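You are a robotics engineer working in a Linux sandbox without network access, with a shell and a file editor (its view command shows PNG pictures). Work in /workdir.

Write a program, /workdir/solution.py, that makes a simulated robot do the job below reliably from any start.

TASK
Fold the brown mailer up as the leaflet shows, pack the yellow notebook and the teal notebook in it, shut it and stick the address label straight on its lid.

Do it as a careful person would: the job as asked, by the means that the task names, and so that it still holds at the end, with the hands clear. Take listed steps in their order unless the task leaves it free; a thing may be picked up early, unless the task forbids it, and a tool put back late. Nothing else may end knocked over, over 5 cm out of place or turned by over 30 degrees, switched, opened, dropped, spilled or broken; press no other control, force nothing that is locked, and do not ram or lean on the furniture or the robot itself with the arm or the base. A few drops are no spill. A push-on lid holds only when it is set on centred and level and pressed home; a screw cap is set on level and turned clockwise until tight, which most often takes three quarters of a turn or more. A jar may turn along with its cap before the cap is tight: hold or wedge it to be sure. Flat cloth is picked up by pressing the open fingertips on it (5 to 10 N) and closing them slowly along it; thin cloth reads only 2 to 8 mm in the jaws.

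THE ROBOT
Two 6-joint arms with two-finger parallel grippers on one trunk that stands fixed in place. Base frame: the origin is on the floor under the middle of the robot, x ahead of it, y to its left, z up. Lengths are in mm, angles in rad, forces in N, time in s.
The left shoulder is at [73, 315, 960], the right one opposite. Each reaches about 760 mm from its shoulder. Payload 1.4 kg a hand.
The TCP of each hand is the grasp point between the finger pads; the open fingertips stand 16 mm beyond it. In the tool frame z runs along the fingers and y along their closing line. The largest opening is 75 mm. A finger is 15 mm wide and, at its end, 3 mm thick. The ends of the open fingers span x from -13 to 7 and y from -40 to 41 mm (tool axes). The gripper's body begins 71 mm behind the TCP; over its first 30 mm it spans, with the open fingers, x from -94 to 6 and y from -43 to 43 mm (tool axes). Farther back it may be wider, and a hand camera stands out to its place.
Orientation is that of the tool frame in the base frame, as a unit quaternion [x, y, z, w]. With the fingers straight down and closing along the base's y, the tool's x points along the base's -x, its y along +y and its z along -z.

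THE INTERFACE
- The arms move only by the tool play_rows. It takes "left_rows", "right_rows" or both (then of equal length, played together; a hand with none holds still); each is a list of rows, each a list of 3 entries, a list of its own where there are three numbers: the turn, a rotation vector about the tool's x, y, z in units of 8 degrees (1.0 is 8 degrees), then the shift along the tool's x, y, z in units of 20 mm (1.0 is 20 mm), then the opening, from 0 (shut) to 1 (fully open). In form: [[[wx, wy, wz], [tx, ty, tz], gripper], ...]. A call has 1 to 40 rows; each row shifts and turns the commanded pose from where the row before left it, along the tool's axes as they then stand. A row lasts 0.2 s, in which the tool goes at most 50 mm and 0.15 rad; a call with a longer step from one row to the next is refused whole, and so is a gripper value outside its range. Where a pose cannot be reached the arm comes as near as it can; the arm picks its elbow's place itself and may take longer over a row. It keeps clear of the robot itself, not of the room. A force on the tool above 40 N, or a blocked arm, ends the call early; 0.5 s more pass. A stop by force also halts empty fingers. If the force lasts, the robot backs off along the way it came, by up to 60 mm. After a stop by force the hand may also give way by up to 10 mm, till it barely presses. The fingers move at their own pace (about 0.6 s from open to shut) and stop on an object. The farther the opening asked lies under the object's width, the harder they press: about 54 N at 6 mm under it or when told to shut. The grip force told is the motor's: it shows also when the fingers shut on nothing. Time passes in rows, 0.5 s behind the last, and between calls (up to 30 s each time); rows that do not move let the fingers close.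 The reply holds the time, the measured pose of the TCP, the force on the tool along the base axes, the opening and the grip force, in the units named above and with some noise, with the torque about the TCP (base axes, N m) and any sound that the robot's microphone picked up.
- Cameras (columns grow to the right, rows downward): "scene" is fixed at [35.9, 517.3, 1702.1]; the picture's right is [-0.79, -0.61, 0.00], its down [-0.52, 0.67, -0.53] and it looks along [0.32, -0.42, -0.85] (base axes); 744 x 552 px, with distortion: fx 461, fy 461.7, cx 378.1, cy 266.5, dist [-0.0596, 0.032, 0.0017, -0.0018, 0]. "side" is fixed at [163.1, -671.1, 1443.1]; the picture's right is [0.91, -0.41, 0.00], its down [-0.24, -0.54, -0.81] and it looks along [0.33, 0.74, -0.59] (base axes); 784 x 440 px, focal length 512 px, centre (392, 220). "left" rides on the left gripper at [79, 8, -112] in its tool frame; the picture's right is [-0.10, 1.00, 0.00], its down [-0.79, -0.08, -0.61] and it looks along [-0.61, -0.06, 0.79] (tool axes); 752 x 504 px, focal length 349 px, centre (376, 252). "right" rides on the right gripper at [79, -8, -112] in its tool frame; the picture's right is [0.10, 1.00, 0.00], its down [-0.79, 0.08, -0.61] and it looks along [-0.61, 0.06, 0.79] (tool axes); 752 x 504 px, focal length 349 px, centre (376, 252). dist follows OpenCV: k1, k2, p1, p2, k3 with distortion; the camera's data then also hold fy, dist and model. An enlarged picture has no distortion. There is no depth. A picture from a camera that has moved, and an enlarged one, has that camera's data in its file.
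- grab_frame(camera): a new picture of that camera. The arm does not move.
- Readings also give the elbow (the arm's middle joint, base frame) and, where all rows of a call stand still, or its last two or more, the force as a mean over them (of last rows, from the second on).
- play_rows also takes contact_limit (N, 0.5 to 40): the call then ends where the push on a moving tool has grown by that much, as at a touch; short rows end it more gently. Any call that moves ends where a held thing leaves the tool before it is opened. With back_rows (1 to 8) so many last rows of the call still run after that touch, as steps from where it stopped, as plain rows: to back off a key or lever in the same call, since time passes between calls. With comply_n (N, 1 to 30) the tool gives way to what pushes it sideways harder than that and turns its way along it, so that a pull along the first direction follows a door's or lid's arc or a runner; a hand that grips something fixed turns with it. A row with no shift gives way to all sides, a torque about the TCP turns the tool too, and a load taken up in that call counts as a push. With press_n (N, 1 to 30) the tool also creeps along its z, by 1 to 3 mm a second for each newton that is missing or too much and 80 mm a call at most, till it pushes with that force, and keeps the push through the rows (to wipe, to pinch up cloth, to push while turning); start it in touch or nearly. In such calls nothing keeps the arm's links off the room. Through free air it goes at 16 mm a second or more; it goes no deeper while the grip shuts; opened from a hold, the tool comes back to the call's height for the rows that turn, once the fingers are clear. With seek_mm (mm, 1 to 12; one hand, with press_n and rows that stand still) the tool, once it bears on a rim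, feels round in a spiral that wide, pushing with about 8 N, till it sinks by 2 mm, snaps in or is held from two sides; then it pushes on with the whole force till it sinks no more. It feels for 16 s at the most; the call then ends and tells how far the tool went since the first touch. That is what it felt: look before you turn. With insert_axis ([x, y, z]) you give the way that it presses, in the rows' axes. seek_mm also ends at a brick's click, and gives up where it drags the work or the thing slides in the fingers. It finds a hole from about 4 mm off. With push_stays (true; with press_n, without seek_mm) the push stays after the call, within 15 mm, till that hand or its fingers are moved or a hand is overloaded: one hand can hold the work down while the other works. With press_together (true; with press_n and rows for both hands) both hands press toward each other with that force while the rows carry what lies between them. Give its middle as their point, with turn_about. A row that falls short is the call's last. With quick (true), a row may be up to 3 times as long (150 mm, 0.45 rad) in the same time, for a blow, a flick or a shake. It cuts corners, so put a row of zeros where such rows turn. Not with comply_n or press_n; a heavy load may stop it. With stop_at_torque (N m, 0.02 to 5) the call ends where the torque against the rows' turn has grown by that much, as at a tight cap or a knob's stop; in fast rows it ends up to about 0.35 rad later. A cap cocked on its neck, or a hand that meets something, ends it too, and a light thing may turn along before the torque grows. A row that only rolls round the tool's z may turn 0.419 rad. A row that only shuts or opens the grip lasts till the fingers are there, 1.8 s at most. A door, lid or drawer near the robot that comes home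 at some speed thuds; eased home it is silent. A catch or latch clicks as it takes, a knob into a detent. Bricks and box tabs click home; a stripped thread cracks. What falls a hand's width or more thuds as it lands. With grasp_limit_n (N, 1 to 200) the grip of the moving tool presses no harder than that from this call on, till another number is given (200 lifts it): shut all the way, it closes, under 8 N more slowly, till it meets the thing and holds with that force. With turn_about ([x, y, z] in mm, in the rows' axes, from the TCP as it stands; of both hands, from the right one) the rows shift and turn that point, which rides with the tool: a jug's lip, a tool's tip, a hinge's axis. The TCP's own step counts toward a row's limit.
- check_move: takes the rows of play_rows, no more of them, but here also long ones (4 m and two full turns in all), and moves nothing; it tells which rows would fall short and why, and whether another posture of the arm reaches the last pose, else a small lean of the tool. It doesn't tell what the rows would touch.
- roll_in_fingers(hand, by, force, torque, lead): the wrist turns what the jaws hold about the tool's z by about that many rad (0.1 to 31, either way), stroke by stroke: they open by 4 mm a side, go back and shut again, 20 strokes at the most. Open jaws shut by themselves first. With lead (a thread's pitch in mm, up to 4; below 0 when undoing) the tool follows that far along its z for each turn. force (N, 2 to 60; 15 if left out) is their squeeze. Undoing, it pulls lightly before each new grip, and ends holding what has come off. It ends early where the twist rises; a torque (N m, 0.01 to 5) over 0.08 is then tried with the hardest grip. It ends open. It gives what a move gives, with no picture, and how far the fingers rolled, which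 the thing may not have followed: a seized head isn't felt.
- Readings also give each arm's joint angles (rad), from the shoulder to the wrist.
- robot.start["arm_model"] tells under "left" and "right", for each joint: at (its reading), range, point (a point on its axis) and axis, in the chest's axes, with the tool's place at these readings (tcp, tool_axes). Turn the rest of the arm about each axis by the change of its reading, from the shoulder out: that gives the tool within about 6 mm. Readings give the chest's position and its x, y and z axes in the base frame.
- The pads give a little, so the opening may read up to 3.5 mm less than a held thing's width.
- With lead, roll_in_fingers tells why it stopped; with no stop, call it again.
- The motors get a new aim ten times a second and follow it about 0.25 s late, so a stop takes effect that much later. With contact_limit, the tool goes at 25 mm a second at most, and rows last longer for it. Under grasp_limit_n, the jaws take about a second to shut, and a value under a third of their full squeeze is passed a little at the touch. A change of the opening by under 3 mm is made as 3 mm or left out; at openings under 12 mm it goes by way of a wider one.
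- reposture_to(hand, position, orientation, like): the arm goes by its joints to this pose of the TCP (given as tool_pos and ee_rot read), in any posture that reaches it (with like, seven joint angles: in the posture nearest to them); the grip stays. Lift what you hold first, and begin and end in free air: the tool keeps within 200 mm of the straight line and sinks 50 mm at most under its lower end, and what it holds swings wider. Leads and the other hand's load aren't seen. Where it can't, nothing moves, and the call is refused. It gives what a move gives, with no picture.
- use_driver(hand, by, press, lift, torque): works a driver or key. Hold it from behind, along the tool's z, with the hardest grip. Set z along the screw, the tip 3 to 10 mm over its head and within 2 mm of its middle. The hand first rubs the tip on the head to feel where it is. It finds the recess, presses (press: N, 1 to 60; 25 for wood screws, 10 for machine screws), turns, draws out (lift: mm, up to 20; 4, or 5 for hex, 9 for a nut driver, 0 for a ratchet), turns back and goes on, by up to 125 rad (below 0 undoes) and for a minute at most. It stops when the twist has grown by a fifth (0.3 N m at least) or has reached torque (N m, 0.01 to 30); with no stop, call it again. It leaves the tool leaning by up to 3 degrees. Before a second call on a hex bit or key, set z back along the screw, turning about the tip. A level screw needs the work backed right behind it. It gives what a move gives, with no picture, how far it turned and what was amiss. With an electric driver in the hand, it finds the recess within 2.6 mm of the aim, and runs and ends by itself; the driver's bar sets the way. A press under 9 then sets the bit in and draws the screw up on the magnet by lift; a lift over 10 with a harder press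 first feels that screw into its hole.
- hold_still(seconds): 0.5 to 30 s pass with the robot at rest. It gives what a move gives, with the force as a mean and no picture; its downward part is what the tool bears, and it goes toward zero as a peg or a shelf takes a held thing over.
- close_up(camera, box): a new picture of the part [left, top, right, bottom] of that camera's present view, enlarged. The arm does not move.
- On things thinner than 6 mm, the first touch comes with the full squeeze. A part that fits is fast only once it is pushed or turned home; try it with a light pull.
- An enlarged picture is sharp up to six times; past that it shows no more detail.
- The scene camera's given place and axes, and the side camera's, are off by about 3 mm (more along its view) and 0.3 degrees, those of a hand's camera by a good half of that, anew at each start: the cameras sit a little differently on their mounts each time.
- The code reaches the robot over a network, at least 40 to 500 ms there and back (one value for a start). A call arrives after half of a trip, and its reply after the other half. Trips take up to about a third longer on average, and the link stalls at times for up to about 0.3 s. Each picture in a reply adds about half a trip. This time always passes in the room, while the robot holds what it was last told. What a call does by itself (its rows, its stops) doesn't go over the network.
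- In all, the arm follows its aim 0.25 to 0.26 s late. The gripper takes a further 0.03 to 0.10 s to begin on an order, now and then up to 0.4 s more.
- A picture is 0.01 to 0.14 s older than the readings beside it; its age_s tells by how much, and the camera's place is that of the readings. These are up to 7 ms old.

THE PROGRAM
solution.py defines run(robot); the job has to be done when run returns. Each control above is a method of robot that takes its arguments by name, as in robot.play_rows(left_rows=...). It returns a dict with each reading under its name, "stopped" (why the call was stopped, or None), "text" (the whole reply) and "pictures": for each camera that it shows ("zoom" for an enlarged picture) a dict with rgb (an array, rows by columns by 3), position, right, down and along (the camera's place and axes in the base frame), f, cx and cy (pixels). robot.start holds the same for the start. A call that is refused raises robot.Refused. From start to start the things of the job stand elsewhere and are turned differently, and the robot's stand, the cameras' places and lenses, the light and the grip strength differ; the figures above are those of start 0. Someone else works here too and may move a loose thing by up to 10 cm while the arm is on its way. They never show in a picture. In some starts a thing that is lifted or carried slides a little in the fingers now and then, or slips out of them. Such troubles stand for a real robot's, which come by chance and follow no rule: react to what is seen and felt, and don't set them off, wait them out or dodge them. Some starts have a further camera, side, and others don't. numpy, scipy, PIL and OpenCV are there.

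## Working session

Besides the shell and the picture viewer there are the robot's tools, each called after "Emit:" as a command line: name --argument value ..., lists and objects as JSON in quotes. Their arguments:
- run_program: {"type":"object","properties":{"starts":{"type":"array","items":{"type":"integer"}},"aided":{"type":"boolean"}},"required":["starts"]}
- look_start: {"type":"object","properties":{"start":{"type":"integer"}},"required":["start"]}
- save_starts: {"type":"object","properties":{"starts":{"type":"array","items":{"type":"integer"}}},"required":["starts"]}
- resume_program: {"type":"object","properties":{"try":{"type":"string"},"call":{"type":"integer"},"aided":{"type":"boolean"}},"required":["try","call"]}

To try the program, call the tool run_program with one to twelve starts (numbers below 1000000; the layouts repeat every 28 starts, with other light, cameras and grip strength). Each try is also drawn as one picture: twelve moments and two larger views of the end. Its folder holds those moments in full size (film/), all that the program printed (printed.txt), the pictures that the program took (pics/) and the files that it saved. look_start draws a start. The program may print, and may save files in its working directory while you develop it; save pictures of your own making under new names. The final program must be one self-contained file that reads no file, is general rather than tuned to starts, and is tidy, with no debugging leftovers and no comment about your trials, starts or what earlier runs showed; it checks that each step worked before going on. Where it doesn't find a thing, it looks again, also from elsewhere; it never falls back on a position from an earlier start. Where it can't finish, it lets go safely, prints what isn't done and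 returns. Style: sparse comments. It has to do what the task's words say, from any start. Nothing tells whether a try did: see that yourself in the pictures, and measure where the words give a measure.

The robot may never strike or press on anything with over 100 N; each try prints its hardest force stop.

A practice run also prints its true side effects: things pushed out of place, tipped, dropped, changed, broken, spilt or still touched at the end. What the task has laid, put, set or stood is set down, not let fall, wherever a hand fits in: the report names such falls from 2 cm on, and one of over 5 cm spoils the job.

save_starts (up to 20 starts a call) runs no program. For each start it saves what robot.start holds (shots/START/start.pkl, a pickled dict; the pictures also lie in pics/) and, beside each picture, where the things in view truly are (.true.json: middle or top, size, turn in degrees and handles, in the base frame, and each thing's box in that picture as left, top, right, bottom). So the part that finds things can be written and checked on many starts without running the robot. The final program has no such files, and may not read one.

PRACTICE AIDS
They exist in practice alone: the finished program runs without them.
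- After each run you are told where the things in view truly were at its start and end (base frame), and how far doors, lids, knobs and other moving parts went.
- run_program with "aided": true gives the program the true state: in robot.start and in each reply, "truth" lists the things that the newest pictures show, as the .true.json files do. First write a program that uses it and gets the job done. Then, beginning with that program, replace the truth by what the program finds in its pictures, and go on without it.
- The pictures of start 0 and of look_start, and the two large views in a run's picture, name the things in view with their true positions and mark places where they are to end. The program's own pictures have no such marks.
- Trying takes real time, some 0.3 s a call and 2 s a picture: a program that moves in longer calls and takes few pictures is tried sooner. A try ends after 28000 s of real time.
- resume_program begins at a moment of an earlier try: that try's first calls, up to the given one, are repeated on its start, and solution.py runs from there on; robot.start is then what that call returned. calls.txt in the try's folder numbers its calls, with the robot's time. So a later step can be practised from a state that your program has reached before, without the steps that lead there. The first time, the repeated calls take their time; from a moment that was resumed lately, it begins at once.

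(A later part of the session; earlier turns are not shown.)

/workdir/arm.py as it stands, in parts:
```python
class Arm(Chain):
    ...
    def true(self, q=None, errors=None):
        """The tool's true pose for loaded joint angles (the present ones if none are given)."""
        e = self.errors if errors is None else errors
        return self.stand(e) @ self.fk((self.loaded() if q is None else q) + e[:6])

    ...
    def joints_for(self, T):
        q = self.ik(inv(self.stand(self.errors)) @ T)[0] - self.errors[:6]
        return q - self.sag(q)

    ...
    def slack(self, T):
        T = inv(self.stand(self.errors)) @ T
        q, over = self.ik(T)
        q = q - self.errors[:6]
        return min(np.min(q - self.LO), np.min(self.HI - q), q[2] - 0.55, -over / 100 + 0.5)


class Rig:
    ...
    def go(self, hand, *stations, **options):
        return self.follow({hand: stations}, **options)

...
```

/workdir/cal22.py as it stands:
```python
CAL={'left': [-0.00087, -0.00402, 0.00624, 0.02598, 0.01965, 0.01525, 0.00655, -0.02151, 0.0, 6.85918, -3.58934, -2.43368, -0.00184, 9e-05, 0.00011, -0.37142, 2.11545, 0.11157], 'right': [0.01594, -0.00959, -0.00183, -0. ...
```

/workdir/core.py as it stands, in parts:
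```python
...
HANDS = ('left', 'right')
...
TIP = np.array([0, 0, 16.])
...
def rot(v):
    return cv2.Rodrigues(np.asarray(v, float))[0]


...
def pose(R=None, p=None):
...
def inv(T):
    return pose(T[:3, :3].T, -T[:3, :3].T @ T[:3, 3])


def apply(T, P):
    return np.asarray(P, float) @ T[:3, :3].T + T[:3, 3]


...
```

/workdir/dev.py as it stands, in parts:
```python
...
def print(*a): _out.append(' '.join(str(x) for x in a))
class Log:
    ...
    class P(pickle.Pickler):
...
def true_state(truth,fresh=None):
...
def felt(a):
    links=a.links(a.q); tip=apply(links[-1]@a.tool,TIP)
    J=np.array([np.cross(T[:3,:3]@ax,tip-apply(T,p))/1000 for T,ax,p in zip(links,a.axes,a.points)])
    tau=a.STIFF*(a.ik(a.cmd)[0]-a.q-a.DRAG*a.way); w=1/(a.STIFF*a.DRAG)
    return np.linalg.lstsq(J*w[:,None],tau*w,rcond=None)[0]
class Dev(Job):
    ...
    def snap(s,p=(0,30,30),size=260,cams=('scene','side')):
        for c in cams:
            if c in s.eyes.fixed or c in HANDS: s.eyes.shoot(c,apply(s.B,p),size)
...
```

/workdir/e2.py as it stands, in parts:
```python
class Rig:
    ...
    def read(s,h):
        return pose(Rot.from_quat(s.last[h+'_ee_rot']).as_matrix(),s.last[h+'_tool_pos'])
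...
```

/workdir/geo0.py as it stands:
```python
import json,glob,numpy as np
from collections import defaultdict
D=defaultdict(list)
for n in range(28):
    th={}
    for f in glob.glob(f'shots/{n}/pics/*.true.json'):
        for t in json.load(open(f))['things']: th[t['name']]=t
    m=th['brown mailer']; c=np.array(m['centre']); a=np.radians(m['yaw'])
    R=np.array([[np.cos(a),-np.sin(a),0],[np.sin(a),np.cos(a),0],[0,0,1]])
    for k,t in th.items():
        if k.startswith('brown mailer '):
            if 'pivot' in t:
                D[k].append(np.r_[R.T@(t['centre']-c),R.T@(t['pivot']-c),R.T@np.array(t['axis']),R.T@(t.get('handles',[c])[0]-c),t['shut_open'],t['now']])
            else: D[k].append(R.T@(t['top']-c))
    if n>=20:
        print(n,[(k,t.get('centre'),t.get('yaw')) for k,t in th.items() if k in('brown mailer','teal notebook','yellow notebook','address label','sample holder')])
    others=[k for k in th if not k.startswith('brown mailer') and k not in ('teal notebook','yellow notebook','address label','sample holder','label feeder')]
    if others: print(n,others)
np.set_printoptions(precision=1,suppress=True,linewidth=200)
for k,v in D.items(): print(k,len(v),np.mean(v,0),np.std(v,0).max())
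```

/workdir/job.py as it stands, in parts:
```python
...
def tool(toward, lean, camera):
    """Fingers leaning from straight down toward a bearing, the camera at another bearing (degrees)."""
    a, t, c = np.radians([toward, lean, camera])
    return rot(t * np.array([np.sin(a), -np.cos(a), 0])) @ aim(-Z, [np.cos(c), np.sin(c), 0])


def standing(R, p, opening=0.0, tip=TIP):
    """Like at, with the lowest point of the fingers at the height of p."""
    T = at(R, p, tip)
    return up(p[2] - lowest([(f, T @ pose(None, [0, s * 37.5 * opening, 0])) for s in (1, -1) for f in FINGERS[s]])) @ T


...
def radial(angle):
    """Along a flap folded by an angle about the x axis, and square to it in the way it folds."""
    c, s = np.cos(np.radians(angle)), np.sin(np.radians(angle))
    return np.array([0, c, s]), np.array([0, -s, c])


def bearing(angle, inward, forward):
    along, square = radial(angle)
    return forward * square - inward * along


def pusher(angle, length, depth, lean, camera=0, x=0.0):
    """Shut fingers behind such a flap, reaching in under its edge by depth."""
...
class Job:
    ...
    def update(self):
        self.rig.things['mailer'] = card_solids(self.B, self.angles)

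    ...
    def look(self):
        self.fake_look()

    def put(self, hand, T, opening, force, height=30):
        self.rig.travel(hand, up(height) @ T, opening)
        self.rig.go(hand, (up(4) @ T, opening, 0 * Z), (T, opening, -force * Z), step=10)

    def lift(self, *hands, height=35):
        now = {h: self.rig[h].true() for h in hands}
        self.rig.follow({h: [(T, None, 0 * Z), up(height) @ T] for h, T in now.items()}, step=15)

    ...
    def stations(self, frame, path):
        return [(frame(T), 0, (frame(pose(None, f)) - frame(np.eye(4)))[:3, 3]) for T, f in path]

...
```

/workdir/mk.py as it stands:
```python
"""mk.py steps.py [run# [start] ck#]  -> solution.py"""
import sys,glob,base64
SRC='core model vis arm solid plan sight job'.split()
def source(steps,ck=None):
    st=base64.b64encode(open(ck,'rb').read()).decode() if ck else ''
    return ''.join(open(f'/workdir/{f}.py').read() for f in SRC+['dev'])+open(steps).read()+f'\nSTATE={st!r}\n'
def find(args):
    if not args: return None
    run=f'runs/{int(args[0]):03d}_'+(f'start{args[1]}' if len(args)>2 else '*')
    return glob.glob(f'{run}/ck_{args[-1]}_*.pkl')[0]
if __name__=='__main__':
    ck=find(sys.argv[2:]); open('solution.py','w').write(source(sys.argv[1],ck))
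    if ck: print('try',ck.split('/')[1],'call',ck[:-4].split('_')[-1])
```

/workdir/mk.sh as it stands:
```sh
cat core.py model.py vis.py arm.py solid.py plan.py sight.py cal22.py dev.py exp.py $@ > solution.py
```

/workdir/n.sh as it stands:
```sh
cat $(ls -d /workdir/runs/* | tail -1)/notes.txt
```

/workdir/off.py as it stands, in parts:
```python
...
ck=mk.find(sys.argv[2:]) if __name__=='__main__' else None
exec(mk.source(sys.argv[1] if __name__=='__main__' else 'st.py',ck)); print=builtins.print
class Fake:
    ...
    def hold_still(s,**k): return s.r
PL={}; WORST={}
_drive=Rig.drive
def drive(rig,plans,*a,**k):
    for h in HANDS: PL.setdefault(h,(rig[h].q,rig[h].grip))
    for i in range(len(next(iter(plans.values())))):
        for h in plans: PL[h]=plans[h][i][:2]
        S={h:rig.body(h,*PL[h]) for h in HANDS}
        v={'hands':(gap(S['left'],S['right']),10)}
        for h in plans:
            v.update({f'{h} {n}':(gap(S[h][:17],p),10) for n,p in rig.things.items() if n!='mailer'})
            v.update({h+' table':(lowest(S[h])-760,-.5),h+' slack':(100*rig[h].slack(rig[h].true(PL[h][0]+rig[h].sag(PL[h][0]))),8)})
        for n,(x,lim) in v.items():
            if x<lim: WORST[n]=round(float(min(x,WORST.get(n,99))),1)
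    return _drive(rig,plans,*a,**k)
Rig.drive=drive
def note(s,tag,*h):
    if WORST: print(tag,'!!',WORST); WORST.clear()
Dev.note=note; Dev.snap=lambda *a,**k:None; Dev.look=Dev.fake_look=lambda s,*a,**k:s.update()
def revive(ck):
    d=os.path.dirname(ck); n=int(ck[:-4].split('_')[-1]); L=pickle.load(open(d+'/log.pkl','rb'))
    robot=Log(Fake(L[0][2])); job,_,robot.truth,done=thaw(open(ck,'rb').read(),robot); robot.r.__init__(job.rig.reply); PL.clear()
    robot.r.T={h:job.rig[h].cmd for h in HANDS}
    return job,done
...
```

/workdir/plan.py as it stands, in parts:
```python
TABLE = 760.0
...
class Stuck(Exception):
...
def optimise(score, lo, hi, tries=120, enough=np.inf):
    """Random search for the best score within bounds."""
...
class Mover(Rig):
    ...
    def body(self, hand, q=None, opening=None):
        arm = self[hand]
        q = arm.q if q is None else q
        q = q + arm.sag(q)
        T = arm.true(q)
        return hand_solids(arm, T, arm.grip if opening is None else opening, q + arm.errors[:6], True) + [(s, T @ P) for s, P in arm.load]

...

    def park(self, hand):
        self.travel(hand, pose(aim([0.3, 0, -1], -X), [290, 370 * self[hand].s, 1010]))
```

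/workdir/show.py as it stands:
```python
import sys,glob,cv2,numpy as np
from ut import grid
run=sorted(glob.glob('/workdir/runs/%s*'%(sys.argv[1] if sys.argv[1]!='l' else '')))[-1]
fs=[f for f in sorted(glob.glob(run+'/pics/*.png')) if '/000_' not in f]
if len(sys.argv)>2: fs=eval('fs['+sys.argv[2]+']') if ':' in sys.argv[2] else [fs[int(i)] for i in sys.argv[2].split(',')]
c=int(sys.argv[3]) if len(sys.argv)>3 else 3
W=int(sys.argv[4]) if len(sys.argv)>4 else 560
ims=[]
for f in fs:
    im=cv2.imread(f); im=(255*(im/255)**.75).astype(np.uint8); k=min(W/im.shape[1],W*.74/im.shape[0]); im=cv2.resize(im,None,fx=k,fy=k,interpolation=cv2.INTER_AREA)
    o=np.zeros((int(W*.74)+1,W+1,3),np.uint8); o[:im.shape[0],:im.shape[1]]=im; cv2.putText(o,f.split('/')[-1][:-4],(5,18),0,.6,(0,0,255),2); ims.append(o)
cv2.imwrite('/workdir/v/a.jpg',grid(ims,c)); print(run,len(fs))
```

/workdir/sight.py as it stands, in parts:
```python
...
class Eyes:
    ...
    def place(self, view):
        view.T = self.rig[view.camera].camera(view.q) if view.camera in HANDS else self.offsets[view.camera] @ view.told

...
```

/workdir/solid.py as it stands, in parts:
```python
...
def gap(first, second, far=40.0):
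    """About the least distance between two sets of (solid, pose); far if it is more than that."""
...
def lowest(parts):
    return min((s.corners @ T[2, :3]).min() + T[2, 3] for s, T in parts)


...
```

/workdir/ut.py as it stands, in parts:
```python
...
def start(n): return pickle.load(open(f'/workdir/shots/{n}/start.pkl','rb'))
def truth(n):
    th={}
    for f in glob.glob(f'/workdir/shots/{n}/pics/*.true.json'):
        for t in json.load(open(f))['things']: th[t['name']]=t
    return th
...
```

View /workdir/start0/pics/000_scene.png

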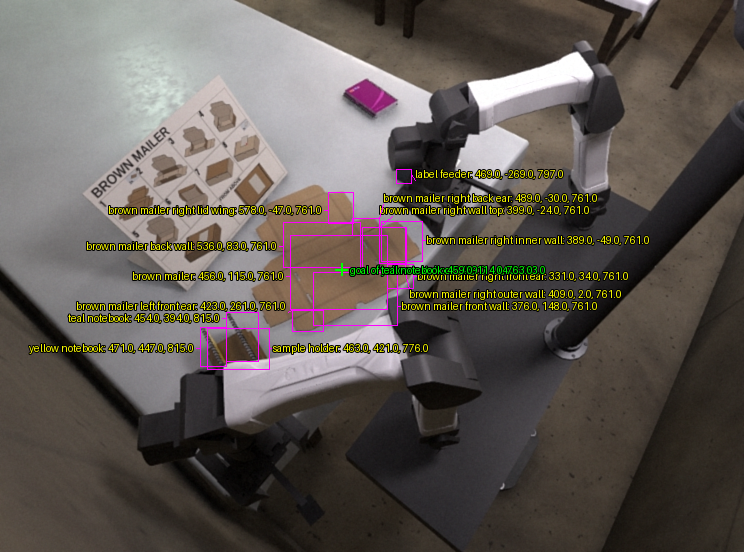

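```bash
cd /workdir && ls -t v | head -40; ls runs/022_start2 runs/023_start2; cat runs/027_start2/notes.txt; python - <<'E'
from ut import *
T=truth(2)
for k,t in T.items(): print(k,{a:b for a,b in t.items() if a not in('name','box')})
E
```

```text
a.jpg
all.jpg
a.png
b2.jpg
b1.jpg
lay.jpg
scenes4.jpg
scenes3.jpg
scenes2.jpg
scenes1.jpg
scenes0.jpg
runs/022_start2:
calls.txt
ck_3_58.pkl
ck_4_76.pkl
film
film.png
log.pkl
notes.txt
pics
printed.txt
shots.pkl
solution.py

runs/023_start2:
calls.txt
ck_4_66.pkl
ck_5_77.pkl
ck_6_101.pkl
film
film.png
log.pkl
notes.txt
pics
printed.txt
shots.pkl
solution.py
== x1
40 0 2 9 [55.8 -2. ] [ 0.1 -0.5] push [45.2 -1.1] [-8.3 -1.3] 1.8 lift [43.7  9.9] [-9.4  2.4] 11.9
40 0 5 11 [56.5 -2.1] [-0.2 -2.8] push [45.  -1.4] [-11.   -5.2] 1.7 lift [43.2  9.8] [-11.3   2.6] 12.1
40 -6 5 11 [56.6 -1.8] [-0.4 -2.6] push [44.3 -1.5] [-11.1  -5.9] -4.4 lift [43.1 10. ] [-11.4   1.9] 12.5
40 8 5 11 [55.8 -1.7] [-0.3 -3.3] push [44.4 -0.6] [-10.5  -3.7] 9.8 lift [43.1  9.4] [-11.4   2.7] 10.9
55 0 2 9 [57.4 -1.7] [-0.  -0.4] push [45.2 -0.8] [-8.4 -1.4] 1.7 lift [43.7  8.4] [-9.3  2.7] 10.6
55 0 5 11 [56.3 -1.7] [-0.2 -2.9] push [44.9 -0.9] [-10.6  -4.4] 2.0 lift [43.3  8.7] [-11.4   2.6] 11.0
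25 0 2 9 [56.1 -2. ] [-0.4 -1.3] push [45.5 -1.4] [-8.6 -1.6] 1.7 lift [44.6  8.6] [-9.4  2.5] 10.7
25 0 5 11 [55.6 -2.1] [-0.2 -3.6] push [44.5 -2.2] [-10.5  -4.3] 1.9 lift [42.7  9.1] [-11.3   2.2] 11.3
done 94s #109 t=207 B=(410.3,-49.9,177.3) 
brown mailer {'centre': [470.0, 18.0, 761.0], 'size': [196.0, 125.0, 3.0], 'yaw': 169.0, 'tilt': 0, 'foot_top_z': [760.0, 763.0]}
yellow notebook {'centre': [559.0, 251.0, 815.0], 'size': [94.0, 146.0, 7.0], 'yaw': 0.0, 'tilt': 90, 'foot_top_z': [768.0, 862.0]}
brown mailer inside {'top': [470.0, 14.0, 763.0], 'size': [152.0, 98.0], 'yaw': 169.0}
teal notebook {'centre': [550.0, 196.0, 815.0], 'size': [94.0, 146.0, 7.0], 'yaw': 0.0, 'tilt': 90, 'foot_top_z': [768.0, 862.0]}
address label {'centre': [411.0, -460.0, 835.0], 'size': [60.0, 85.0, 0.0], 'yaw': -84.0, 'tilt': 0, 'foot_top_z': [834.0, 836.0]}
brown mailer right front ear {'centre': [366.0, 124.0, 761.0], 'handles': [[342.0, 124.0, 761.0]], 'moves': 'turns', 'axis': [0.18, 0.98, 0.0], 'pivot': [393.0, 121.0, 761.0], 'now': -0.0, 'shut_open': [90.0, 0.0]}
brown mailer right inner wall {'centre': [297.0, 50.0, 761.0], 'handles': [[281.0, 53.0, 761.0]], 'moves': 'turns', 'axis': [0.18, 0.98, 0.0], 'pivot': [320.0, 46.0, 761.0], 'now': 0.0, 'shut_open': [90.0, 0.0]}
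brown mailer right wall top {'centre': [323.0, 45.0, 761.0], 'moves': 'turns', 'axis': [0.18, 0.98, 0.0], 'pivot': [327.0, 45.0, 761.0], 'now': 0.0, 'shut_open': [90.0, 0.0]}
brown mailer right outer wall {'centre': [350.0, 40.0, 761.0], 'moves': 'turns', 'axis': [0.18, 0.98, 0.0], 'pivot': [374.0, 36.0, 761.0], 'now': 0.0, 'shut_open': [90.0, 0.0]}
brown mailer right lid wing {'centre': [336.0, -134.0, 761.0], 'handles': [[320.0, -146.0, 761.0]], 'moves': 'turns', 'axis': [0.18, 0.98, 0.0], 'pivot': [354.0, -133.0, 761.0], 'now': 0.0, 'shut_open': [90.0, 0.0]}
brown mailer right back ear {'centre': [335.0, -44.0, 761.0], 'handles': [[313.0, -36.0, 761.0]], 'moves': 'turns', 'axis': [0.18, 0.98, 0.0], 'pivot': [361.0, -51.0, 761.0], 'now': 0.0, 'shut_open': [90.0, 0.0]}
brown mailer lid {'centre': [439.0, -151.0, 761.0], 'moves': 'turns', 'axis': [-0.98, 0.18, 0.0], 'pivot': [450.0, -91.0, 761.0], 'now': -0.0, 'shut_open': [90.0, 0.0]}
brown mailer front wall {'centre': [486.0, 102.0, 761.0], 'moves': 'turns', 'axis': [0.98, -0.18, 0.0], 'pivot': [482.0, 79.0, 761.0], 'now': 0.0, 'shut_open': [90.0, 0.0]}
brown mailer tuck flap {'centre': [424.0, -231.0, 761.0], 'handles': [[422.0, -243.0, 761.0]], 'moves': 'turns', 'axis': [-0.98, 0.18, 0.0], 'pivot': [428.0, -210.0, 761.0], 'now': -0.0, 'shut_open': [90.0, 0.0]}
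brown mailer back wall {'centre': [454.0, -68.0, 761.0], 'moves': 'turns', 'axis': [-0.98, 0.18, 0.0], 'pivot': [459.0, -44.0, 761.0], 'now': -0.0, 'shut_open': [90.0, 0.0]}
sample holder {'centre': [554.0, 224.0, 776.0], 'size': [104.0, 120.0, 33.0], 'yaw': -99.0, 'tilt': 0, 'foot_top_z': [760.0, 793.0]}
```

```bash
cd /workdir && mkdir -p old && mv e[0-9]*.py t[0-9]*.py exp.py cal22.py mk.sh geo0.py old/ && cat > st.py <<'E'
STEPS=['calibrate','fake_survey']
E
python mk.py st.py
python - <<'E'
from ut import *
for n in (15,0,3,9,14):
    T=truth(n); print(n,[(k,T[k]['centre'],T[k]['yaw']) for k in ('brown mailer','sample holder','address label','label feeder') if k in T], list(start(n)['pictures']))
E
```

```text
15 [('brown mailer', [396.0, -33.0, 761.0], -106.0), ('address label', [568.0, -345.0, 835.0], -91.0)] ['scene', 'right', 'left', 'side']
0 [('brown mailer', [456.0, 115.0, 761.0], -112.0), ('sample holder', [463.0, 421.0, 776.0], -107.0), ('address label', [429.0, -273.0, 835.0], -84.0), ('label feeder', [469.0, -269.0, 797.0], -84.0)] ['scene', 'right', 'left', 'side']
3 [('brown mailer', [410.0, 1.0, 761.0], -128.0), ('sample holder', [383.0, 267.0, 776.0], -85.0), ('address label', [408.0, -492.0, 835.0], -54.0)] ['scene', 'right', 'left', 'side']
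9 [('brown mailer', [427.0, 75.0, 761.0], -117.0), ('sample holder', [490.0, 445.0, 776.0], -110.0), ('address label', [403.0, -283.0, 835.0], -74.0), ('label feeder', [442.0, -272.0, 797.0], -74.0)] ['scene', 'right', 'left', 'side']
14 [('brown mailer', [481.0, 75.0, 761.0], -109.0), ('sample holder', [470.0, 371.0, 776.0], -102.0), ('address label', [597.0, -300.0, 835.0], -76.0)] ['scene', 'right', 'left', 'side']
```

Emit:
run_program --starts '[15]' --aided true

```text
start 15: the program ran to its end; ended at 97 s after 50 calls; force stops 0; side effects: none; picture: runs/028_start15/film.png
truly, at the start (base frame, mm): brown mailer middle [396.0, -33.0, 761.0], turned -106.0 degrees; yellow notebook middle [515.0, 329.0, 815.0], turned 0.0 degrees; brown mailer inside top [400.0, -34.0, 763.0], turned -106.0 degrees; teal notebook middle [502.0, 274.0, 815.0], turned 0.0 degrees; address label middle [568.0, -345.0, 835.0], turned -91.0 degrees; brown mailer right front ear middle [280.0, -127.0, 761.0], turned to -0.0 degrees (shut 90.0, open 0.0); brown mailer right outer wall middle [362.0, -151.0, 761.0], turned to 0.0 degrees (shut 90.0, open 0.0); brown mailer right wall top middle [355.0, -177.0, 761.0], turned to 0.0 degrees (shut 90.0, open 0.0); brown mailer left front ear middle [347.0, 108.0, 761.0], turned to -0.0 degrees (shut 90.0, open 0.0); brown mailer front wall middle [313.0, -9.0, 761.0], turned to 0.0 degrees (shut 90.0, open 0.0); brown mailer right inner wall middle [347.0, -203.0, 761.0], turned to 0.0 degrees (shut 90.0, open 0.0); brown mailer left inner wall middle [444.0, 137.0, 761.0], turned to 0.0 degrees (shut 90.0, open 0.0); brown mailer left wall top middle [437.0, 111.0, 761.0], turned to 0.0 degrees (shut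 90.0, open 0.0); brown mailer left outer wall middle [429.0, 85.0, 761.0], turned to 0.0 degrees (shut 90.0, open 0.0); brown mailer right back ear middle [444.0, -174.0, 761.0], turned to 0.0 degrees (shut 90.0, open 0.0); brown mailer back wall middle [479.0, -57.0, 761.0], turned to -0.0 degrees (shut 90.0, open 0.0)
truly, at the end (base frame, mm): brown mailer middle [396.0, -33.0, 761.0], turned -106.0 degrees; yellow notebook middle [515.0, 329.0, 815.0], turned 0.0 degrees; brown mailer inside top [400.0, -34.0, 763.0], turned -106.0 degrees; teal notebook middle [502.0, 274.0, 815.0], turned 0.0 degrees; address label middle [568.0, -345.0, 835.0], turned -91.0 degrees; brown mailer right inner wall middle [347.0, -203.0, 761.0], turned to 0.0 degrees (shut 90.0, open 0.0); brown mailer right wall top middle [355.0, -177.0, 761.0], turned to 0.0 degrees (shut 90.0, open 0.0); sample holder middle [509.0, 301.0, 776.0], turned -104.0 degrees; brown mailer right outer wall middle [362.0, -151.0, 761.0], turned to 0.0 degrees (shut 90.0, open 0.0); brown mailer right front ear middle [280.0, -127.0, 761.0], turned to -0.0 degrees (shut 90.0, open 0.0); brown mailer right back ear middle [444.0, -174.0, 761.0], turned to 0.0 degrees (shut 90.0, open 0.0); brown mailer left front ear middle [347.0, 108.0, 761.0], turned to -0.0 degrees (shut 90.0, open 0.0); brown mailer left inner wall middle [444.0, 137.0, 761.0], turned to 0.0 degrees (shut 90.0, open 0.0); brown mailer left wall top middle [437.0, 111.0, 761.0], turned to 0.0 degrees (shut 90.0, open 0.0); label feeder middle [609.0, -346.0, 797.0], turned -91.0 degrees; brown mailer right lid wing middle [535.0, -181.0, 761.0], turned to 0.0 degrees (shut 90.0, open 0.0)
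truly, parts that move: brown mailer right front ear turns from 90 (shut) to 0 (open) degrees: -0 at the start, -0 to -0 on the way, -0 at the end; brown mailer right outer wall turns from 90 (shut) to 0 (open) degrees: 0 at the start, 0 to 0 on the way, 0 at the end; brown mailer right wall top turns from 90 (shut) to 0 (open) degrees: 0 at the start, 0 to 0 on the way, 0 at the end; brown mailer left front ear turns from 90 (shut) to 0 (open) degrees: -0 at the start, -0 to -0 on the way, -0 at the end; brown mailer front wall turns from 90 (shut) to 0 (open) degrees: 0 at the start, 0 to 0 on the way, 0 at the end; brown mailer right inner wall turns from 90 (shut) to 0 (open) degrees: 0 at the start, 0 to 0 on the way, 0 at the end; brown mailer left inner wall turns from 90 (shut) to 0 (open) degrees: 0 at the start, 0 to 0 on the way, 0 at the end; brown mailer left wall top turns from 90 (shut) to 0 (open) degrees: 0 at the start, 0 to 0 on the way, 0 at the end
```

```bash
cd /workdir && cat > st.py <<'E'
STEPS=['calibrate','fake_survey','x1']
def now(s):
    r=s.rig.robot
    if isinstance(r.r.start.get('truth'),list) and 'Fake' not in str(type(r.r)):
        B,A=true_state(r.truth,r.fresh); s.B=s.G@B; s.angles.update(A); s.update()
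    return s.angles
Dev.now=now
def x1(s):
    rig=s.rig; H,P='right','left'; place=lambda T:s.B@T
    s.put(H, place(standing(tool(-90, 15, 0), [-30, 20, 1.5])), 0, 25); s.now()
    frame=lambda T:place(pose(rot(Z*np.pi),[-28,-62.5,0])@T); Rf=frame(np.eye(4))[:3,:3]; a=rig[P]
    def say(tag):
        t=apply(inv(frame(np.eye(4)))@a.true(),TIP); A=s.now()['front']; al,sq=radial(A); F=felt(a)@Rf
        print(tag,'angle',A,'tip rho',round(t@al,1),'off',round(t@sq,1),'N',round(-F@al,1),'R',round(F@sq,1),'M',round(F@sq*min(t@al,48)/1000,2),s.B[:2,3],rig.reply['stopped'] or '')
    lean=lambda A:np.interp(A,[20,70],[0,20]); depth=lambda A:np.interp(A,[30,60],[0,10])
    st=lambda A,N,R,d=0:(pusher(A,48,depth(A),lean(A),0),bearing(A,N,R)-d*Z)
    s.put(P,frame(pose(None,5*Y)@st(0,0,0)[0]),0,2,height=25)
    rig.go(P,*s.stations(frame,[st(0,11,0,4)]),step=3); say(0)
    R=0
    for A,N in ((5,11),(10,11),(15,11),(22,10),(30,8),(40,5),(50,2),(60,0),(75,0),(90,0),(105,0),(120,0),(135,0),(150,0),(160,0),(168,0)):
        R=A/2 if A<13 else np.clip(felt(a)@Rf@radial(s.angles['front'])[1],5,25)
        rig.go(P,*s.stations(frame,[st(A,N,R)]),step=4 if A<35 else 8); say(A)
        if A in (30,90,135,168): s.snap((0,-50,30),160,['side'])
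    for A,k in ((160,.6),(140,.3),(120,.1),(100,0),(75,0)):
        rig.go(P,*s.stations(frame,[st(A,0,R*k)]),step=12); say(A)
    s.lift(P,H,height=50); s.note('end'); s.look()
Dev.x1=x1
E
python off.py st.py 28 2 | tail -12; python mk.py st.py 28 2
```

```text
120 angle 0.0 tip rho -14.8 off 32.9 N 4.6 R -2.4 M 0.04 [396.6 -34.6] 
135 angle 0.0 tip rho -22.9 off 27.2 N 3.7 R -3.7 M 0.08 [396.6 -34.6] 
150 angle 0.0 tip rho -29.3 off 19.5 N 2.7 R -4.6 M 0.14 [396.6 -34.6] 
160 angle 0.0 tip rho -32.3 off 13.6 N 1.8 R -5.1 M 0.17 [396.6 -34.6] 
168 angle 0.0 tip rho -34.0 off 8.6 N 1.1 R -5.4 M 0.18 [396.6 -34.6] 
160 angle 0.0 tip rho -32.6 off 13.4 N 1.1 R -3.1 M 0.1 [396.6 -34.6] 
140 angle 0.0 tip rho -26.2 off 24.6 N 1.0 R -1.2 M 0.03 [396.6 -34.6] 
120 angle 0.0 tip rho -15.7 off 32.7 N 0.5 R -0.2 M 0.0 [396.6 -34.6] 
100 angle 0.0 tip rho -3.2 off 36.7 N -0.0 R 0.0 M -0.0 [396.6 -34.6] 
75 angle 0.0 tip rho 13.2 off 35.3 N 0.0 R -0.0 M -0.0 [396.6 -34.6] 
end !! {'right slack': -31.3, 'hands': -31.3}
== x1 1.2s cpu, t=136
try 028_start15 call 50
```

```bash
cd /workdir && cat > draw.py <<'E'
import numpy as np,cv2
from scipy.spatial import ConvexHull
def draw(groups,B,view=(-60,30),size=420,span=520,centre=(0,20,70),title=''):
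    """groups: [(parts,colour)], seen in frame B from bearing/elevation"""
    a,e=np.radians(view); d=np.array([np.cos(a)*np.cos(e),np.sin(a)*np.cos(e),np.sin(e)]); r=np.array([-np.sin(a),np.cos(a),0]); u=np.cross(d,r)
    M=np.array([r,-u,d]); k=size/span; im=np.full((size,size,3),245,np.uint8); zb=np.full((size,size),-1e9); Bi=np.linalg.inv(B)
    for parts,col in groups:
        for s,T in parts:
            D=Bi@T; P=(s.corners@D[:3,:3].T+D[:3,3]-centre)@M.T; h=ConvexHull(P)
            for tri,eq in zip(h.simplices,h.equations):
                if eq[2]<=1e-3: continue
                q=P[tri,:2]*k+size/2; x0,y0=np.clip(q.min(0).astype(int)-1,0,size); x1,y1=np.clip(q.max(0).astype(int)+2,0,size)
                if x1<=x0 or y1<=y0: continue
                m=np.zeros((y1-y0,x1-x0),np.uint8); cv2.fillConvexPoly(m,np.int32((q-[x0,y0])*16),1,shift=4); yy,xx=np.nonzero(m); yy+=y0; xx+=x0
                z=np.minimum(-(eq[0]*(xx-size/2)/k+eq[1]*(yy-size/2)/k+eq[3])/eq[2],P[tri,2].max()); ok=z>zb[yy,xx]
                zb[yy[ok],xx[ok]]=z[ok]; im[yy[ok],xx[ok]]=np.array(col)*(.62+.38*eq[:3]@[-.35,-.6,.72])
    cv2.putText(im,title,(4,14),0,.5,(0,0,0)); return im
def sheet(ims,c=3,name='v/a.jpg'):
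    ims=list(ims)
    while len(ims)%c: ims.append(ims[0]*0+255)
    cv2.imwrite('/workdir/'+name,np.vstack([np.hstack(ims[i:i+c]) for i in range(0,len(ims),c)]))
E
cat > q.py <<'E'
import sys; sys.argv=['x']
from off import *
from draw import *
job,done=revive(mk.find(['28','2'])); rig=job.rig; B=job.B
for lean,cam in ((15,0),(0,0),(15,-45),(15,-90),(0,-90)):
    T=B@standing(tool(-90,lean,cam),[-30,20,1.5]); a=rig['right']; print(lean,cam,a.slack(T),np.degrees(a.joints_for(T)))
E
python q.py
```

```text
15 0 -0.3128937862316033 [ 36.8  84.5  13.2  94.3  79.1 -33.9]
0 0 0.2855882723387302 [ 41.   66.6  47.5  68.5  91.  -28.6]
15 -45 -0.3128937862316033 [33.5 85.4 13.2 94.1 79.7  7.8]
15 -90 -0.3128937862316033 [30.3 85.7 13.2 94.5 80.3 49.6]
0 -90 0.3903000558454357 [34.  63.6 53.5 65.6 91.  54.4]
```

```bash
cd /workdir && sed -i 's/tool(-90, 15, 0), \[-30, 20, 1.5\]/tool(180, 15, 0), [-25, 22, 1.5]/; s/np.interp(A,\[20,70\],\[0,20\])/np.interp(A,[20,70,140],[0,20,35])/' st.py && python off.py st.py 28 2 | tail -2; python mk.py st.py 28 2
```

```text
end !! {'hands': -16.5}
== x1 0.9s cpu, t=137
try 028_start15 call 50
```

```bash
cd /workdir && python - <<'E'
s=open('off.py').read()
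s=s.replace("""            if x<lim: WORST[n]=round(float(min(x,WORST.get(n,99))),1)
""","""            if x<lim:
                if x<WORST.get(n,99): BAD[n]=(S,rig.things.get('mailer',[]))
                WORST[n]=round(float(min(x,WORST.get(n,99))),1)
""").replace("PL={}; WORST={}","PL={}; WORST={}; BAD={}; FILM=[]")
s=s.replace("""    if WORST: print(tag,'!!',WORST); WORST.clear()
""","""    if WORST: print(tag,'!!',WORST); WORST.clear()
    if tag!='end': FILM.append((tag,{h:s.rig.body(h) for h in HANDS},s.rig.things['mailer'],s.B))
def shot(tag,S,M,B,view): return draw([(S['left'][:17]+S['left'][20:],(200,120,90)),(S['right'][:17]+S['right'][20:],(110,190,110)),(M,(110,160,215))],B,view,title=tag)
""").replace("exec(mk.source","from draw import *\nexec(mk.source")
s+="""    V=eval(os.environ.get('V','[(-60,25),(0,0),(-90,89)]'))
    if 'F' in os.environ: sheet([shot(*f,v) for f in eval('FILM['+os.environ['F']+']') for v in V],max(3,len(V)) if len(V)>1 else 4)
    elif BAD: sheet([shot(n,*b,job.B,v) for n,b in list(BAD.items())[:3] for v in V])
"""
open('off.py','w').write(s)
E
python off.py st.py 28 2 | tail -2
```

```text
end !! {'hands': -16.5}
== x1 0.8s cpu, t=137
```

View /workdir/v/a.jpg

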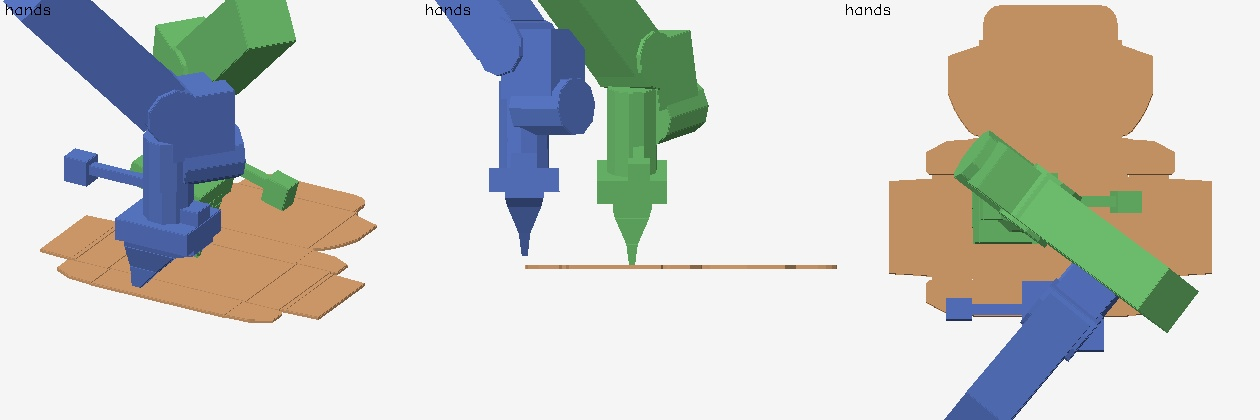

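```bash
cd /workdir && python - <<'E'
s=open('plan.py').read()
s=s.replace('''    def park(self, hand):''','''    def clearance(self, hand, T, opening, around, far=20.0):
        """The least of the room around the hand at T and its reach to spare (both about in mm)."""
        arm = self[hand]
        spare = 100 * arm.slack(T)
        if spare < 3:
            return spare - 30
        parts = self.body(hand, arm.joints_for(T), opening)
        return min(spare, gap(parts[:17], around, far), gap(parts[:13], parts[17:20], far), lowest(parts[8:17]) - TABLE, far)

    def choose(self, hand, make, best, spread, least=4.0):
        """make(*numbers) gives (pose, opening, what to keep clear of) for moments of a move; returns numbers near the best that leave room."""
        best, spread, top = np.array(best, float), np.array(spread, float), [-np.inf]

        def score(x):
            cost, room = 4 * (((x - best) / np.maximum(spread, 1e-9)) ** 2).sum() ** 0.5, 20
            for moment in make(*x):
                room = min(room, self.clearance(hand, *moment, room if room > 0 else 1))
                if room - cost < top[0]:
                    break
            top[0] = max(top[0], room - cost)
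            return room - cost

        _, x = optimise(score, best - spread, best + spread, enough=17)
        room = min(self.clearance(hand, *moment) for moment in make(*x))
        print('choose', hand, x, round(room, 1))  #DEV
        if room < least:
            raise Stuck(f'there is no room for the {hand} hand')
        return x

    def park(self, hand):''')
open('plan.py','w').write(s)
E
cat > st.py <<'E'
STEPS=['calibrate','fake_survey','x1']
def now(s):
    r=s.rig.robot
    if isinstance(r.r.start.get('truth'),list) and 'Fake' not in str(type(r.r)):
        B,A=true_state(r.truth,r.fresh); s.B=s.G@B; s.angles.update(A); s.update()
    return s.angles
Dev.now=now
def x1(s):
    rig=s.rig; H,P='right','left'; place=lambda T:s.B@T
    frame=lambda T:place(pose(rot(Z*np.pi),[-35,-62.5,0])@T); Rf=frame(np.eye(4))[:3,:3]; a=rig[P]
    lean=lambda A:np.interp(A,[20,70,140],[0,20,35]); depth=lambda A:np.interp(A,[30,60],[0,10])
    st=lambda A,N,R,d=0:(pusher(A,48,depth(A),lean(A),0),bearing(A,N,R)-d*Z)
    things=[p for n,v in rig.things.items() if n!='mailer' for p in v]
    mates=[things+rig.body(P,a.joints_for(frame(st(A,0,0)[0])),0) for A in (168,0,30,90)]
    hold=lambda toward,lean,cam,x,y:place(standing(tool(toward,lean,cam),[x,y,1.5]))
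    x=rig.choose(H,lambda *x:[(hold(*x),0,m) for m in mates],[180,20,-45,-25,15],[90,20,70,10,12])
    s.put(H, hold(*x), 0, 25); s.now()
    def say(tag):
        t=apply(inv(frame(np.eye(4)))@a.true(),TIP); A=s.now()['front']; al,sq=radial(A); F=felt(a)@Rf
        print(tag,'angle',A,'tip rho',round(t@al,1),'off',round(t@sq,1),'N',round(-F@al,1),'R',round(F@sq,1),'M',round(F@sq*min(t@al,48)/1000,2),s.B[:2,3],rig.reply['stopped'] or '')
    s.put(P,frame(pose(None,5*Y)@st(0,0,0)[0]),0,2,height=25)
    rig.go(P,*s.stations(frame,[st(0,11,0,4)]),step=3); say(0)
    R=0
    for A,N in ((5,11),(10,11),(15,11),(22,10),(30,8),(40,5),(50,2),(60,0),(75,0),(90,0),(105,0),(120,0),(135,0),(150,0),(160,0),(168,0)):
        R=A/2 if A<13 else np.clip(felt(a)@Rf@radial(s.angles['front'])[1],5,25)
        rig.go(P,*s.stations(frame,[st(A,N,R)]),step=4 if A<35 else 8); say(A)
        if A in (30,90,135,168): s.snap((0,-50,30),160,['side'])
    for A,k in ((160,.6),(140,.3),(120,.1),(100,0),(75,0)):
        rig.go(P,*s.stations(frame,[st(A,0,R*k)]),step=12); say(A)
    s.lift(P,H,height=50); s.note('end'); s.look()
Dev.x1=x1
E
python off.py st.py 28 2 | grep -v angle; python mk.py st.py 28 2
```

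```text
choose right [197.6  30.2 -28.  -27.2  18.9] 20.0
== x1 0.9s cpu, t=135
try 028_start15 call 50
```

Emit:
resume_program --try "028_start15" --call 50 --aided true

```text
start 15: the program ran to its end; ended at 137 s after 34 calls; force stops 0; side effects: none; picture: runs/029_start15/film.png
truly, at the start (base frame, mm): brown mailer middle [396.0, -33.0, 761.0], turned -106.0 degrees; yellow notebook middle [515.0, 329.0, 815.0], turned 0.0 degrees; brown mailer inside top [400.0, -34.0, 763.0], turned -106.0 degrees; teal notebook middle [502.0, 274.0, 815.0], turned 0.0 degrees; address label middle [568.0, -345.0, 835.0], turned -91.0 degrees; brown mailer right front ear middle [280.0, -127.0, 761.0], turned to -0.0 degrees (shut 90.0, open 0.0); brown mailer right outer wall middle [362.0, -151.0, 761.0], turned to 0.0 degrees (shut 90.0, open 0.0); brown mailer right wall top middle [355.0, -177.0, 761.0], turned to 0.0 degrees (shut 90.0, open 0.0); brown mailer left front ear middle [347.0, 108.0, 761.0], turned to -0.0 degrees (shut 90.0, open 0.0); brown mailer front wall middle [313.0, -9.0, 761.0], turned to 0.0 degrees (shut 90.0, open 0.0); brown mailer right inner wall middle [347.0, -203.0, 761.0], turned to 0.0 degrees (shut 90.0, open 0.0); brown mailer left inner wall middle [444.0, 137.0, 761.0], turned to 0.0 degrees (shut 90.0, open 0.0); brown mailer left wall top middle [437.0, 111.0, 761.0], turned to 0.0 degrees (shut 90.0, open 0.0); brown mailer left outer wall middle [429.0, 85.0, 761.0], turned to 0.0 degrees (shut 90.0, open 0.0); brown mailer right back ear middle [444.0, -174.0, 761.0], turned to 0.0 degrees (shut 90.0, open 0.0); brown mailer back wall middle [479.0, -57.0, 761.0], turned to -0.0 degrees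 (shut 90.0, open 0.0)
truly, at the end (base frame, mm): brown mailer middle [398.0, -34.0, 762.0], turned -106.0 degrees; yellow notebook middle [515.0, 329.0, 815.0], turned 0.0 degrees; brown mailer inside top [402.0, -35.0, 763.0], turned -106.0 degrees; teal notebook middle [502.0, 274.0, 815.0], turned 0.0 degrees; address label middle [568.0, -345.0, 835.0], turned -91.0 degrees; brown mailer front wall middle [315.0, -9.0, 762.0], turned to 1.4 degrees (shut 90.0, open 0.0); brown mailer left front ear middle [351.0, 108.0, 762.0], turned to 0.0 degrees (shut 90.0, open 0.0); brown mailer left outer wall middle [433.0, 84.0, 762.0], turned to 0.0 degrees (shut 90.0, open 0.0); brown mailer left wall top middle [441.0, 110.0, 762.0], turned to -0.0 degrees (shut 90.0, open 0.0); brown mailer back wall middle [481.0, -58.0, 761.0], turned to -0.0 degrees (shut 90.0, open 0.0); brown mailer left back ear middle [515.0, 60.0, 762.0], turned to 0.0 degrees (shut 90.0, open 0.0); brown mailer right front ear middle [282.0, -127.0, 762.0], turned to 0.0 degrees (shut 90.0, open 0.0); brown mailer left inner wall middle [448.0, 136.0, 762.0], turned to -0.0 degrees (shut 90.0, open 0.0); brown mailer right outer wall middle [364.0, -151.0, 762.0], turned to 0.1 degrees (shut 90.0, open 0.0); brown mailer lid middle [563.0, -82.0, 761.0], turned to 0.0 degrees (shut 90.0, open 0.0); brown mailer left lid wing middle [595.0, 17.0, 762.0], turned to 0.0 degrees (shut 90.0, open 0.0)
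truly, parts that move: brown mailer right front ear turns from 90 (shut) to 0 (open) degrees: -0 at the start, -0 to -0 on the way, 0 at the end; brown mailer right outer wall turns from 90 (shut) to 0 (open) degrees: 0 at the start, 0 to 0.1 on the way, 0.1 at the end; brown mailer right wall top turns from 90 (shut) to 0 (open) degrees: 0 at the start, 0 to 0 on the way, -0 at the end; brown mailer left front ear turns from 90 (shut) to 0 (open) degrees: -0 at the start, -0 to -0 on the way, 0 at the end; brown mailer front wall turns from 90 (shut) to 0 (open) degrees: 0 at the start, 0 to 1.4 on the way, 1.4 at the end; brown mailer right inner wall turns from 90 (shut) to 0 (open) degrees: 0 at the start, 0 to 0 on the way, 0 at the end; brown mailer left inner wall turns from 90 (shut) to 0 (open) degrees: 0 at the start, 0 to 0 on the way, -0 at the end; brown mailer left wall top turns from 90 (shut) to 0 (open) degrees: 0 at the start, 0 to 0 on the way, -0 at the end
```

```bash
cd /workdir && sh n.sh
```

```text
== x1
choose right [197.6  30.2 -28.  -27.2  18.9] 20.0
0 angle -0.0 tip rho 43.6 off -0.9 N 10.3 R -2.6 M -0.12 [397.6 -35.1] 
5 angle 0.0 tip rho 44.6 off -1.0 N 9.5 R 6.8 M 0.31 [397.6 -35.1] 
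10 angle -0.0 tip rho 44.6 off -1.0 N 9.5 R 11.0 M 0.49 [397.6 -35.1] 
15 angle -0.0 tip rho 43.9 off -0.7 N 10.7 R 18.2 M 0.8 [397.6 -35.1] 
22 angle -0.0 tip rho 43.9 off -0.7 N 13.8 R 26.5 M 1.17 [397.6 -35.1] 
30 angle -0.0 tip rho 43.8 off -0.6 N 20.4 R 30.5 M 1.34 [397.6 -35.1] 
40 angle 0.0 tip rho 50.7 off -1.1 N -0.1 R -0.5 M -0.02 [397.6 -34.9] stopped in row 1 (left hand): the arm was blocked (hand on something outside); the commanded pose is now the measured one
50 angle 1.4 tip rho -13.2 off 51.2 N -2.0 R 0.6 M -0.01 [398.6 -35.1] 
60 angle 1.4 tip rho -17.8 off 56.2 N -2.4 R 1.0 M -0.02 [398.6 -35.1] 
75 angle 1.4 tip rho -25.7 off 60.1 N -2.6 R 0.9 M -0.02 [398.6 -35.1] 
90 angle 1.4 tip rho -30.1 off 58.9 N -1.5 R 0.0 M -0.0 [398.6 -35.1] 
105 angle 1.4 tip rho -33.5 off 51.2 N -1.9 R -0.1 M 0.0 [398.6 -35.1] 
120 angle 1.4 tip rho -35.8 off 42.0 N -1.6 R -0.6 M 0.02 [398.6 -35.1] 
135 angle 1.4 tip rho -34.1 off 26.5 N -2.1 R 0.4 M -0.01 [398.6 -35.1] 
150 angle 1.4 tip rho -31.8 off 11.3 N -2.6 R 0.7 M -0.02 [398.6 -35.1] 
160 angle 1.4 tip rho -28.9 off 2.6 N -2.4 R 0.1 M -0.0 [398.6 -35.1] 
168 angle 1.4 tip rho -29.3 off 2.5 N -1.1 R -1.0 M 0.03 [398.6 -35.1] 
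160 angle 1.4 tip rho -32.8 off 5.8 N -3.2 R 1.4 M -0.04 [398.6 -35.1] 
140 angle 1.4 tip rho -33.4 off 25.2 N -3.4 R 1.4 M -0.05 [398.6 -35.1] 
120 angle 1.4 tip rho -23.7 off 35.9 N -2.8 R 0.6 M -0.02 [398.6 -35.1] 
100 angle 1.4 tip rho -10.1 off 39.2 N -3.1 R 1.1 M -0.01 [398.6 -35.1] 
75 angle 1.4 tip rho 7.7 off 37.1 N -2.1 R 0.5 M 0.0 [398.6 -35.1] 
end #81 t=136 B=(398.6,-35.1,-106.3) front=1
done 46s #84 t=137 B=(398.6,-35.1,-106.3) 
```

```bash
cd /workdir && python - <<'E'
import pickle
L=pickle.load(open('runs/029_start15/log.pkl','rb'))
for n,k,r in L[4:14]:
    print(n,len(k.get('left_rows',[])),r['t'],r['left_tool_pos'],r['left_wrist_force'],r['left_torque'],r['stopped'])
print(L[10][2]['text'][:1500])
E
python show.py l 0:2 2 620
```

```text
play_rows 4 109.3 [286.0, 31.0, 777.2] [-1.4, 2.2, 3.9] [-0.02, 0.05, -0.04] None
play_rows 3 110.6 [300.7, 27.5, 778.4] [-13.6, 6.2, 2.2] [0.04, 0.0, -0.02] None
play_rows 2 111.4 [300.7, 27.8, 778.4] [-13.2, 6.7, 2.9] [0.03, 0.02, 0.02] None
play_rows 2 112.2 [300.7, 27.8, 778.3] [-12.4, 6.8, 3.6] [-0.05, 0.03, 0.0] None
play_rows 2 113.1 [300.7, 27.8, 778.3] [-13.5, 7.2, 3.9] [-0.06, 0.02, 0.0] None
play_rows 2 113.9 [300.7, 27.8, 778.3] [-13.0, 5.8, 3.4] [-0.02, 0.03, -0.02] None
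play_rows 2 114.7 [300.8, 27.7, 778.4] [-11.0, 4.9, 3.4] [0.05, 0.19, 0.01] None
/workdir/runs/029_start15 2Traceback (most recent call last):
  File "<stdin>", line 4, in <module>
KeyError: 't'
```

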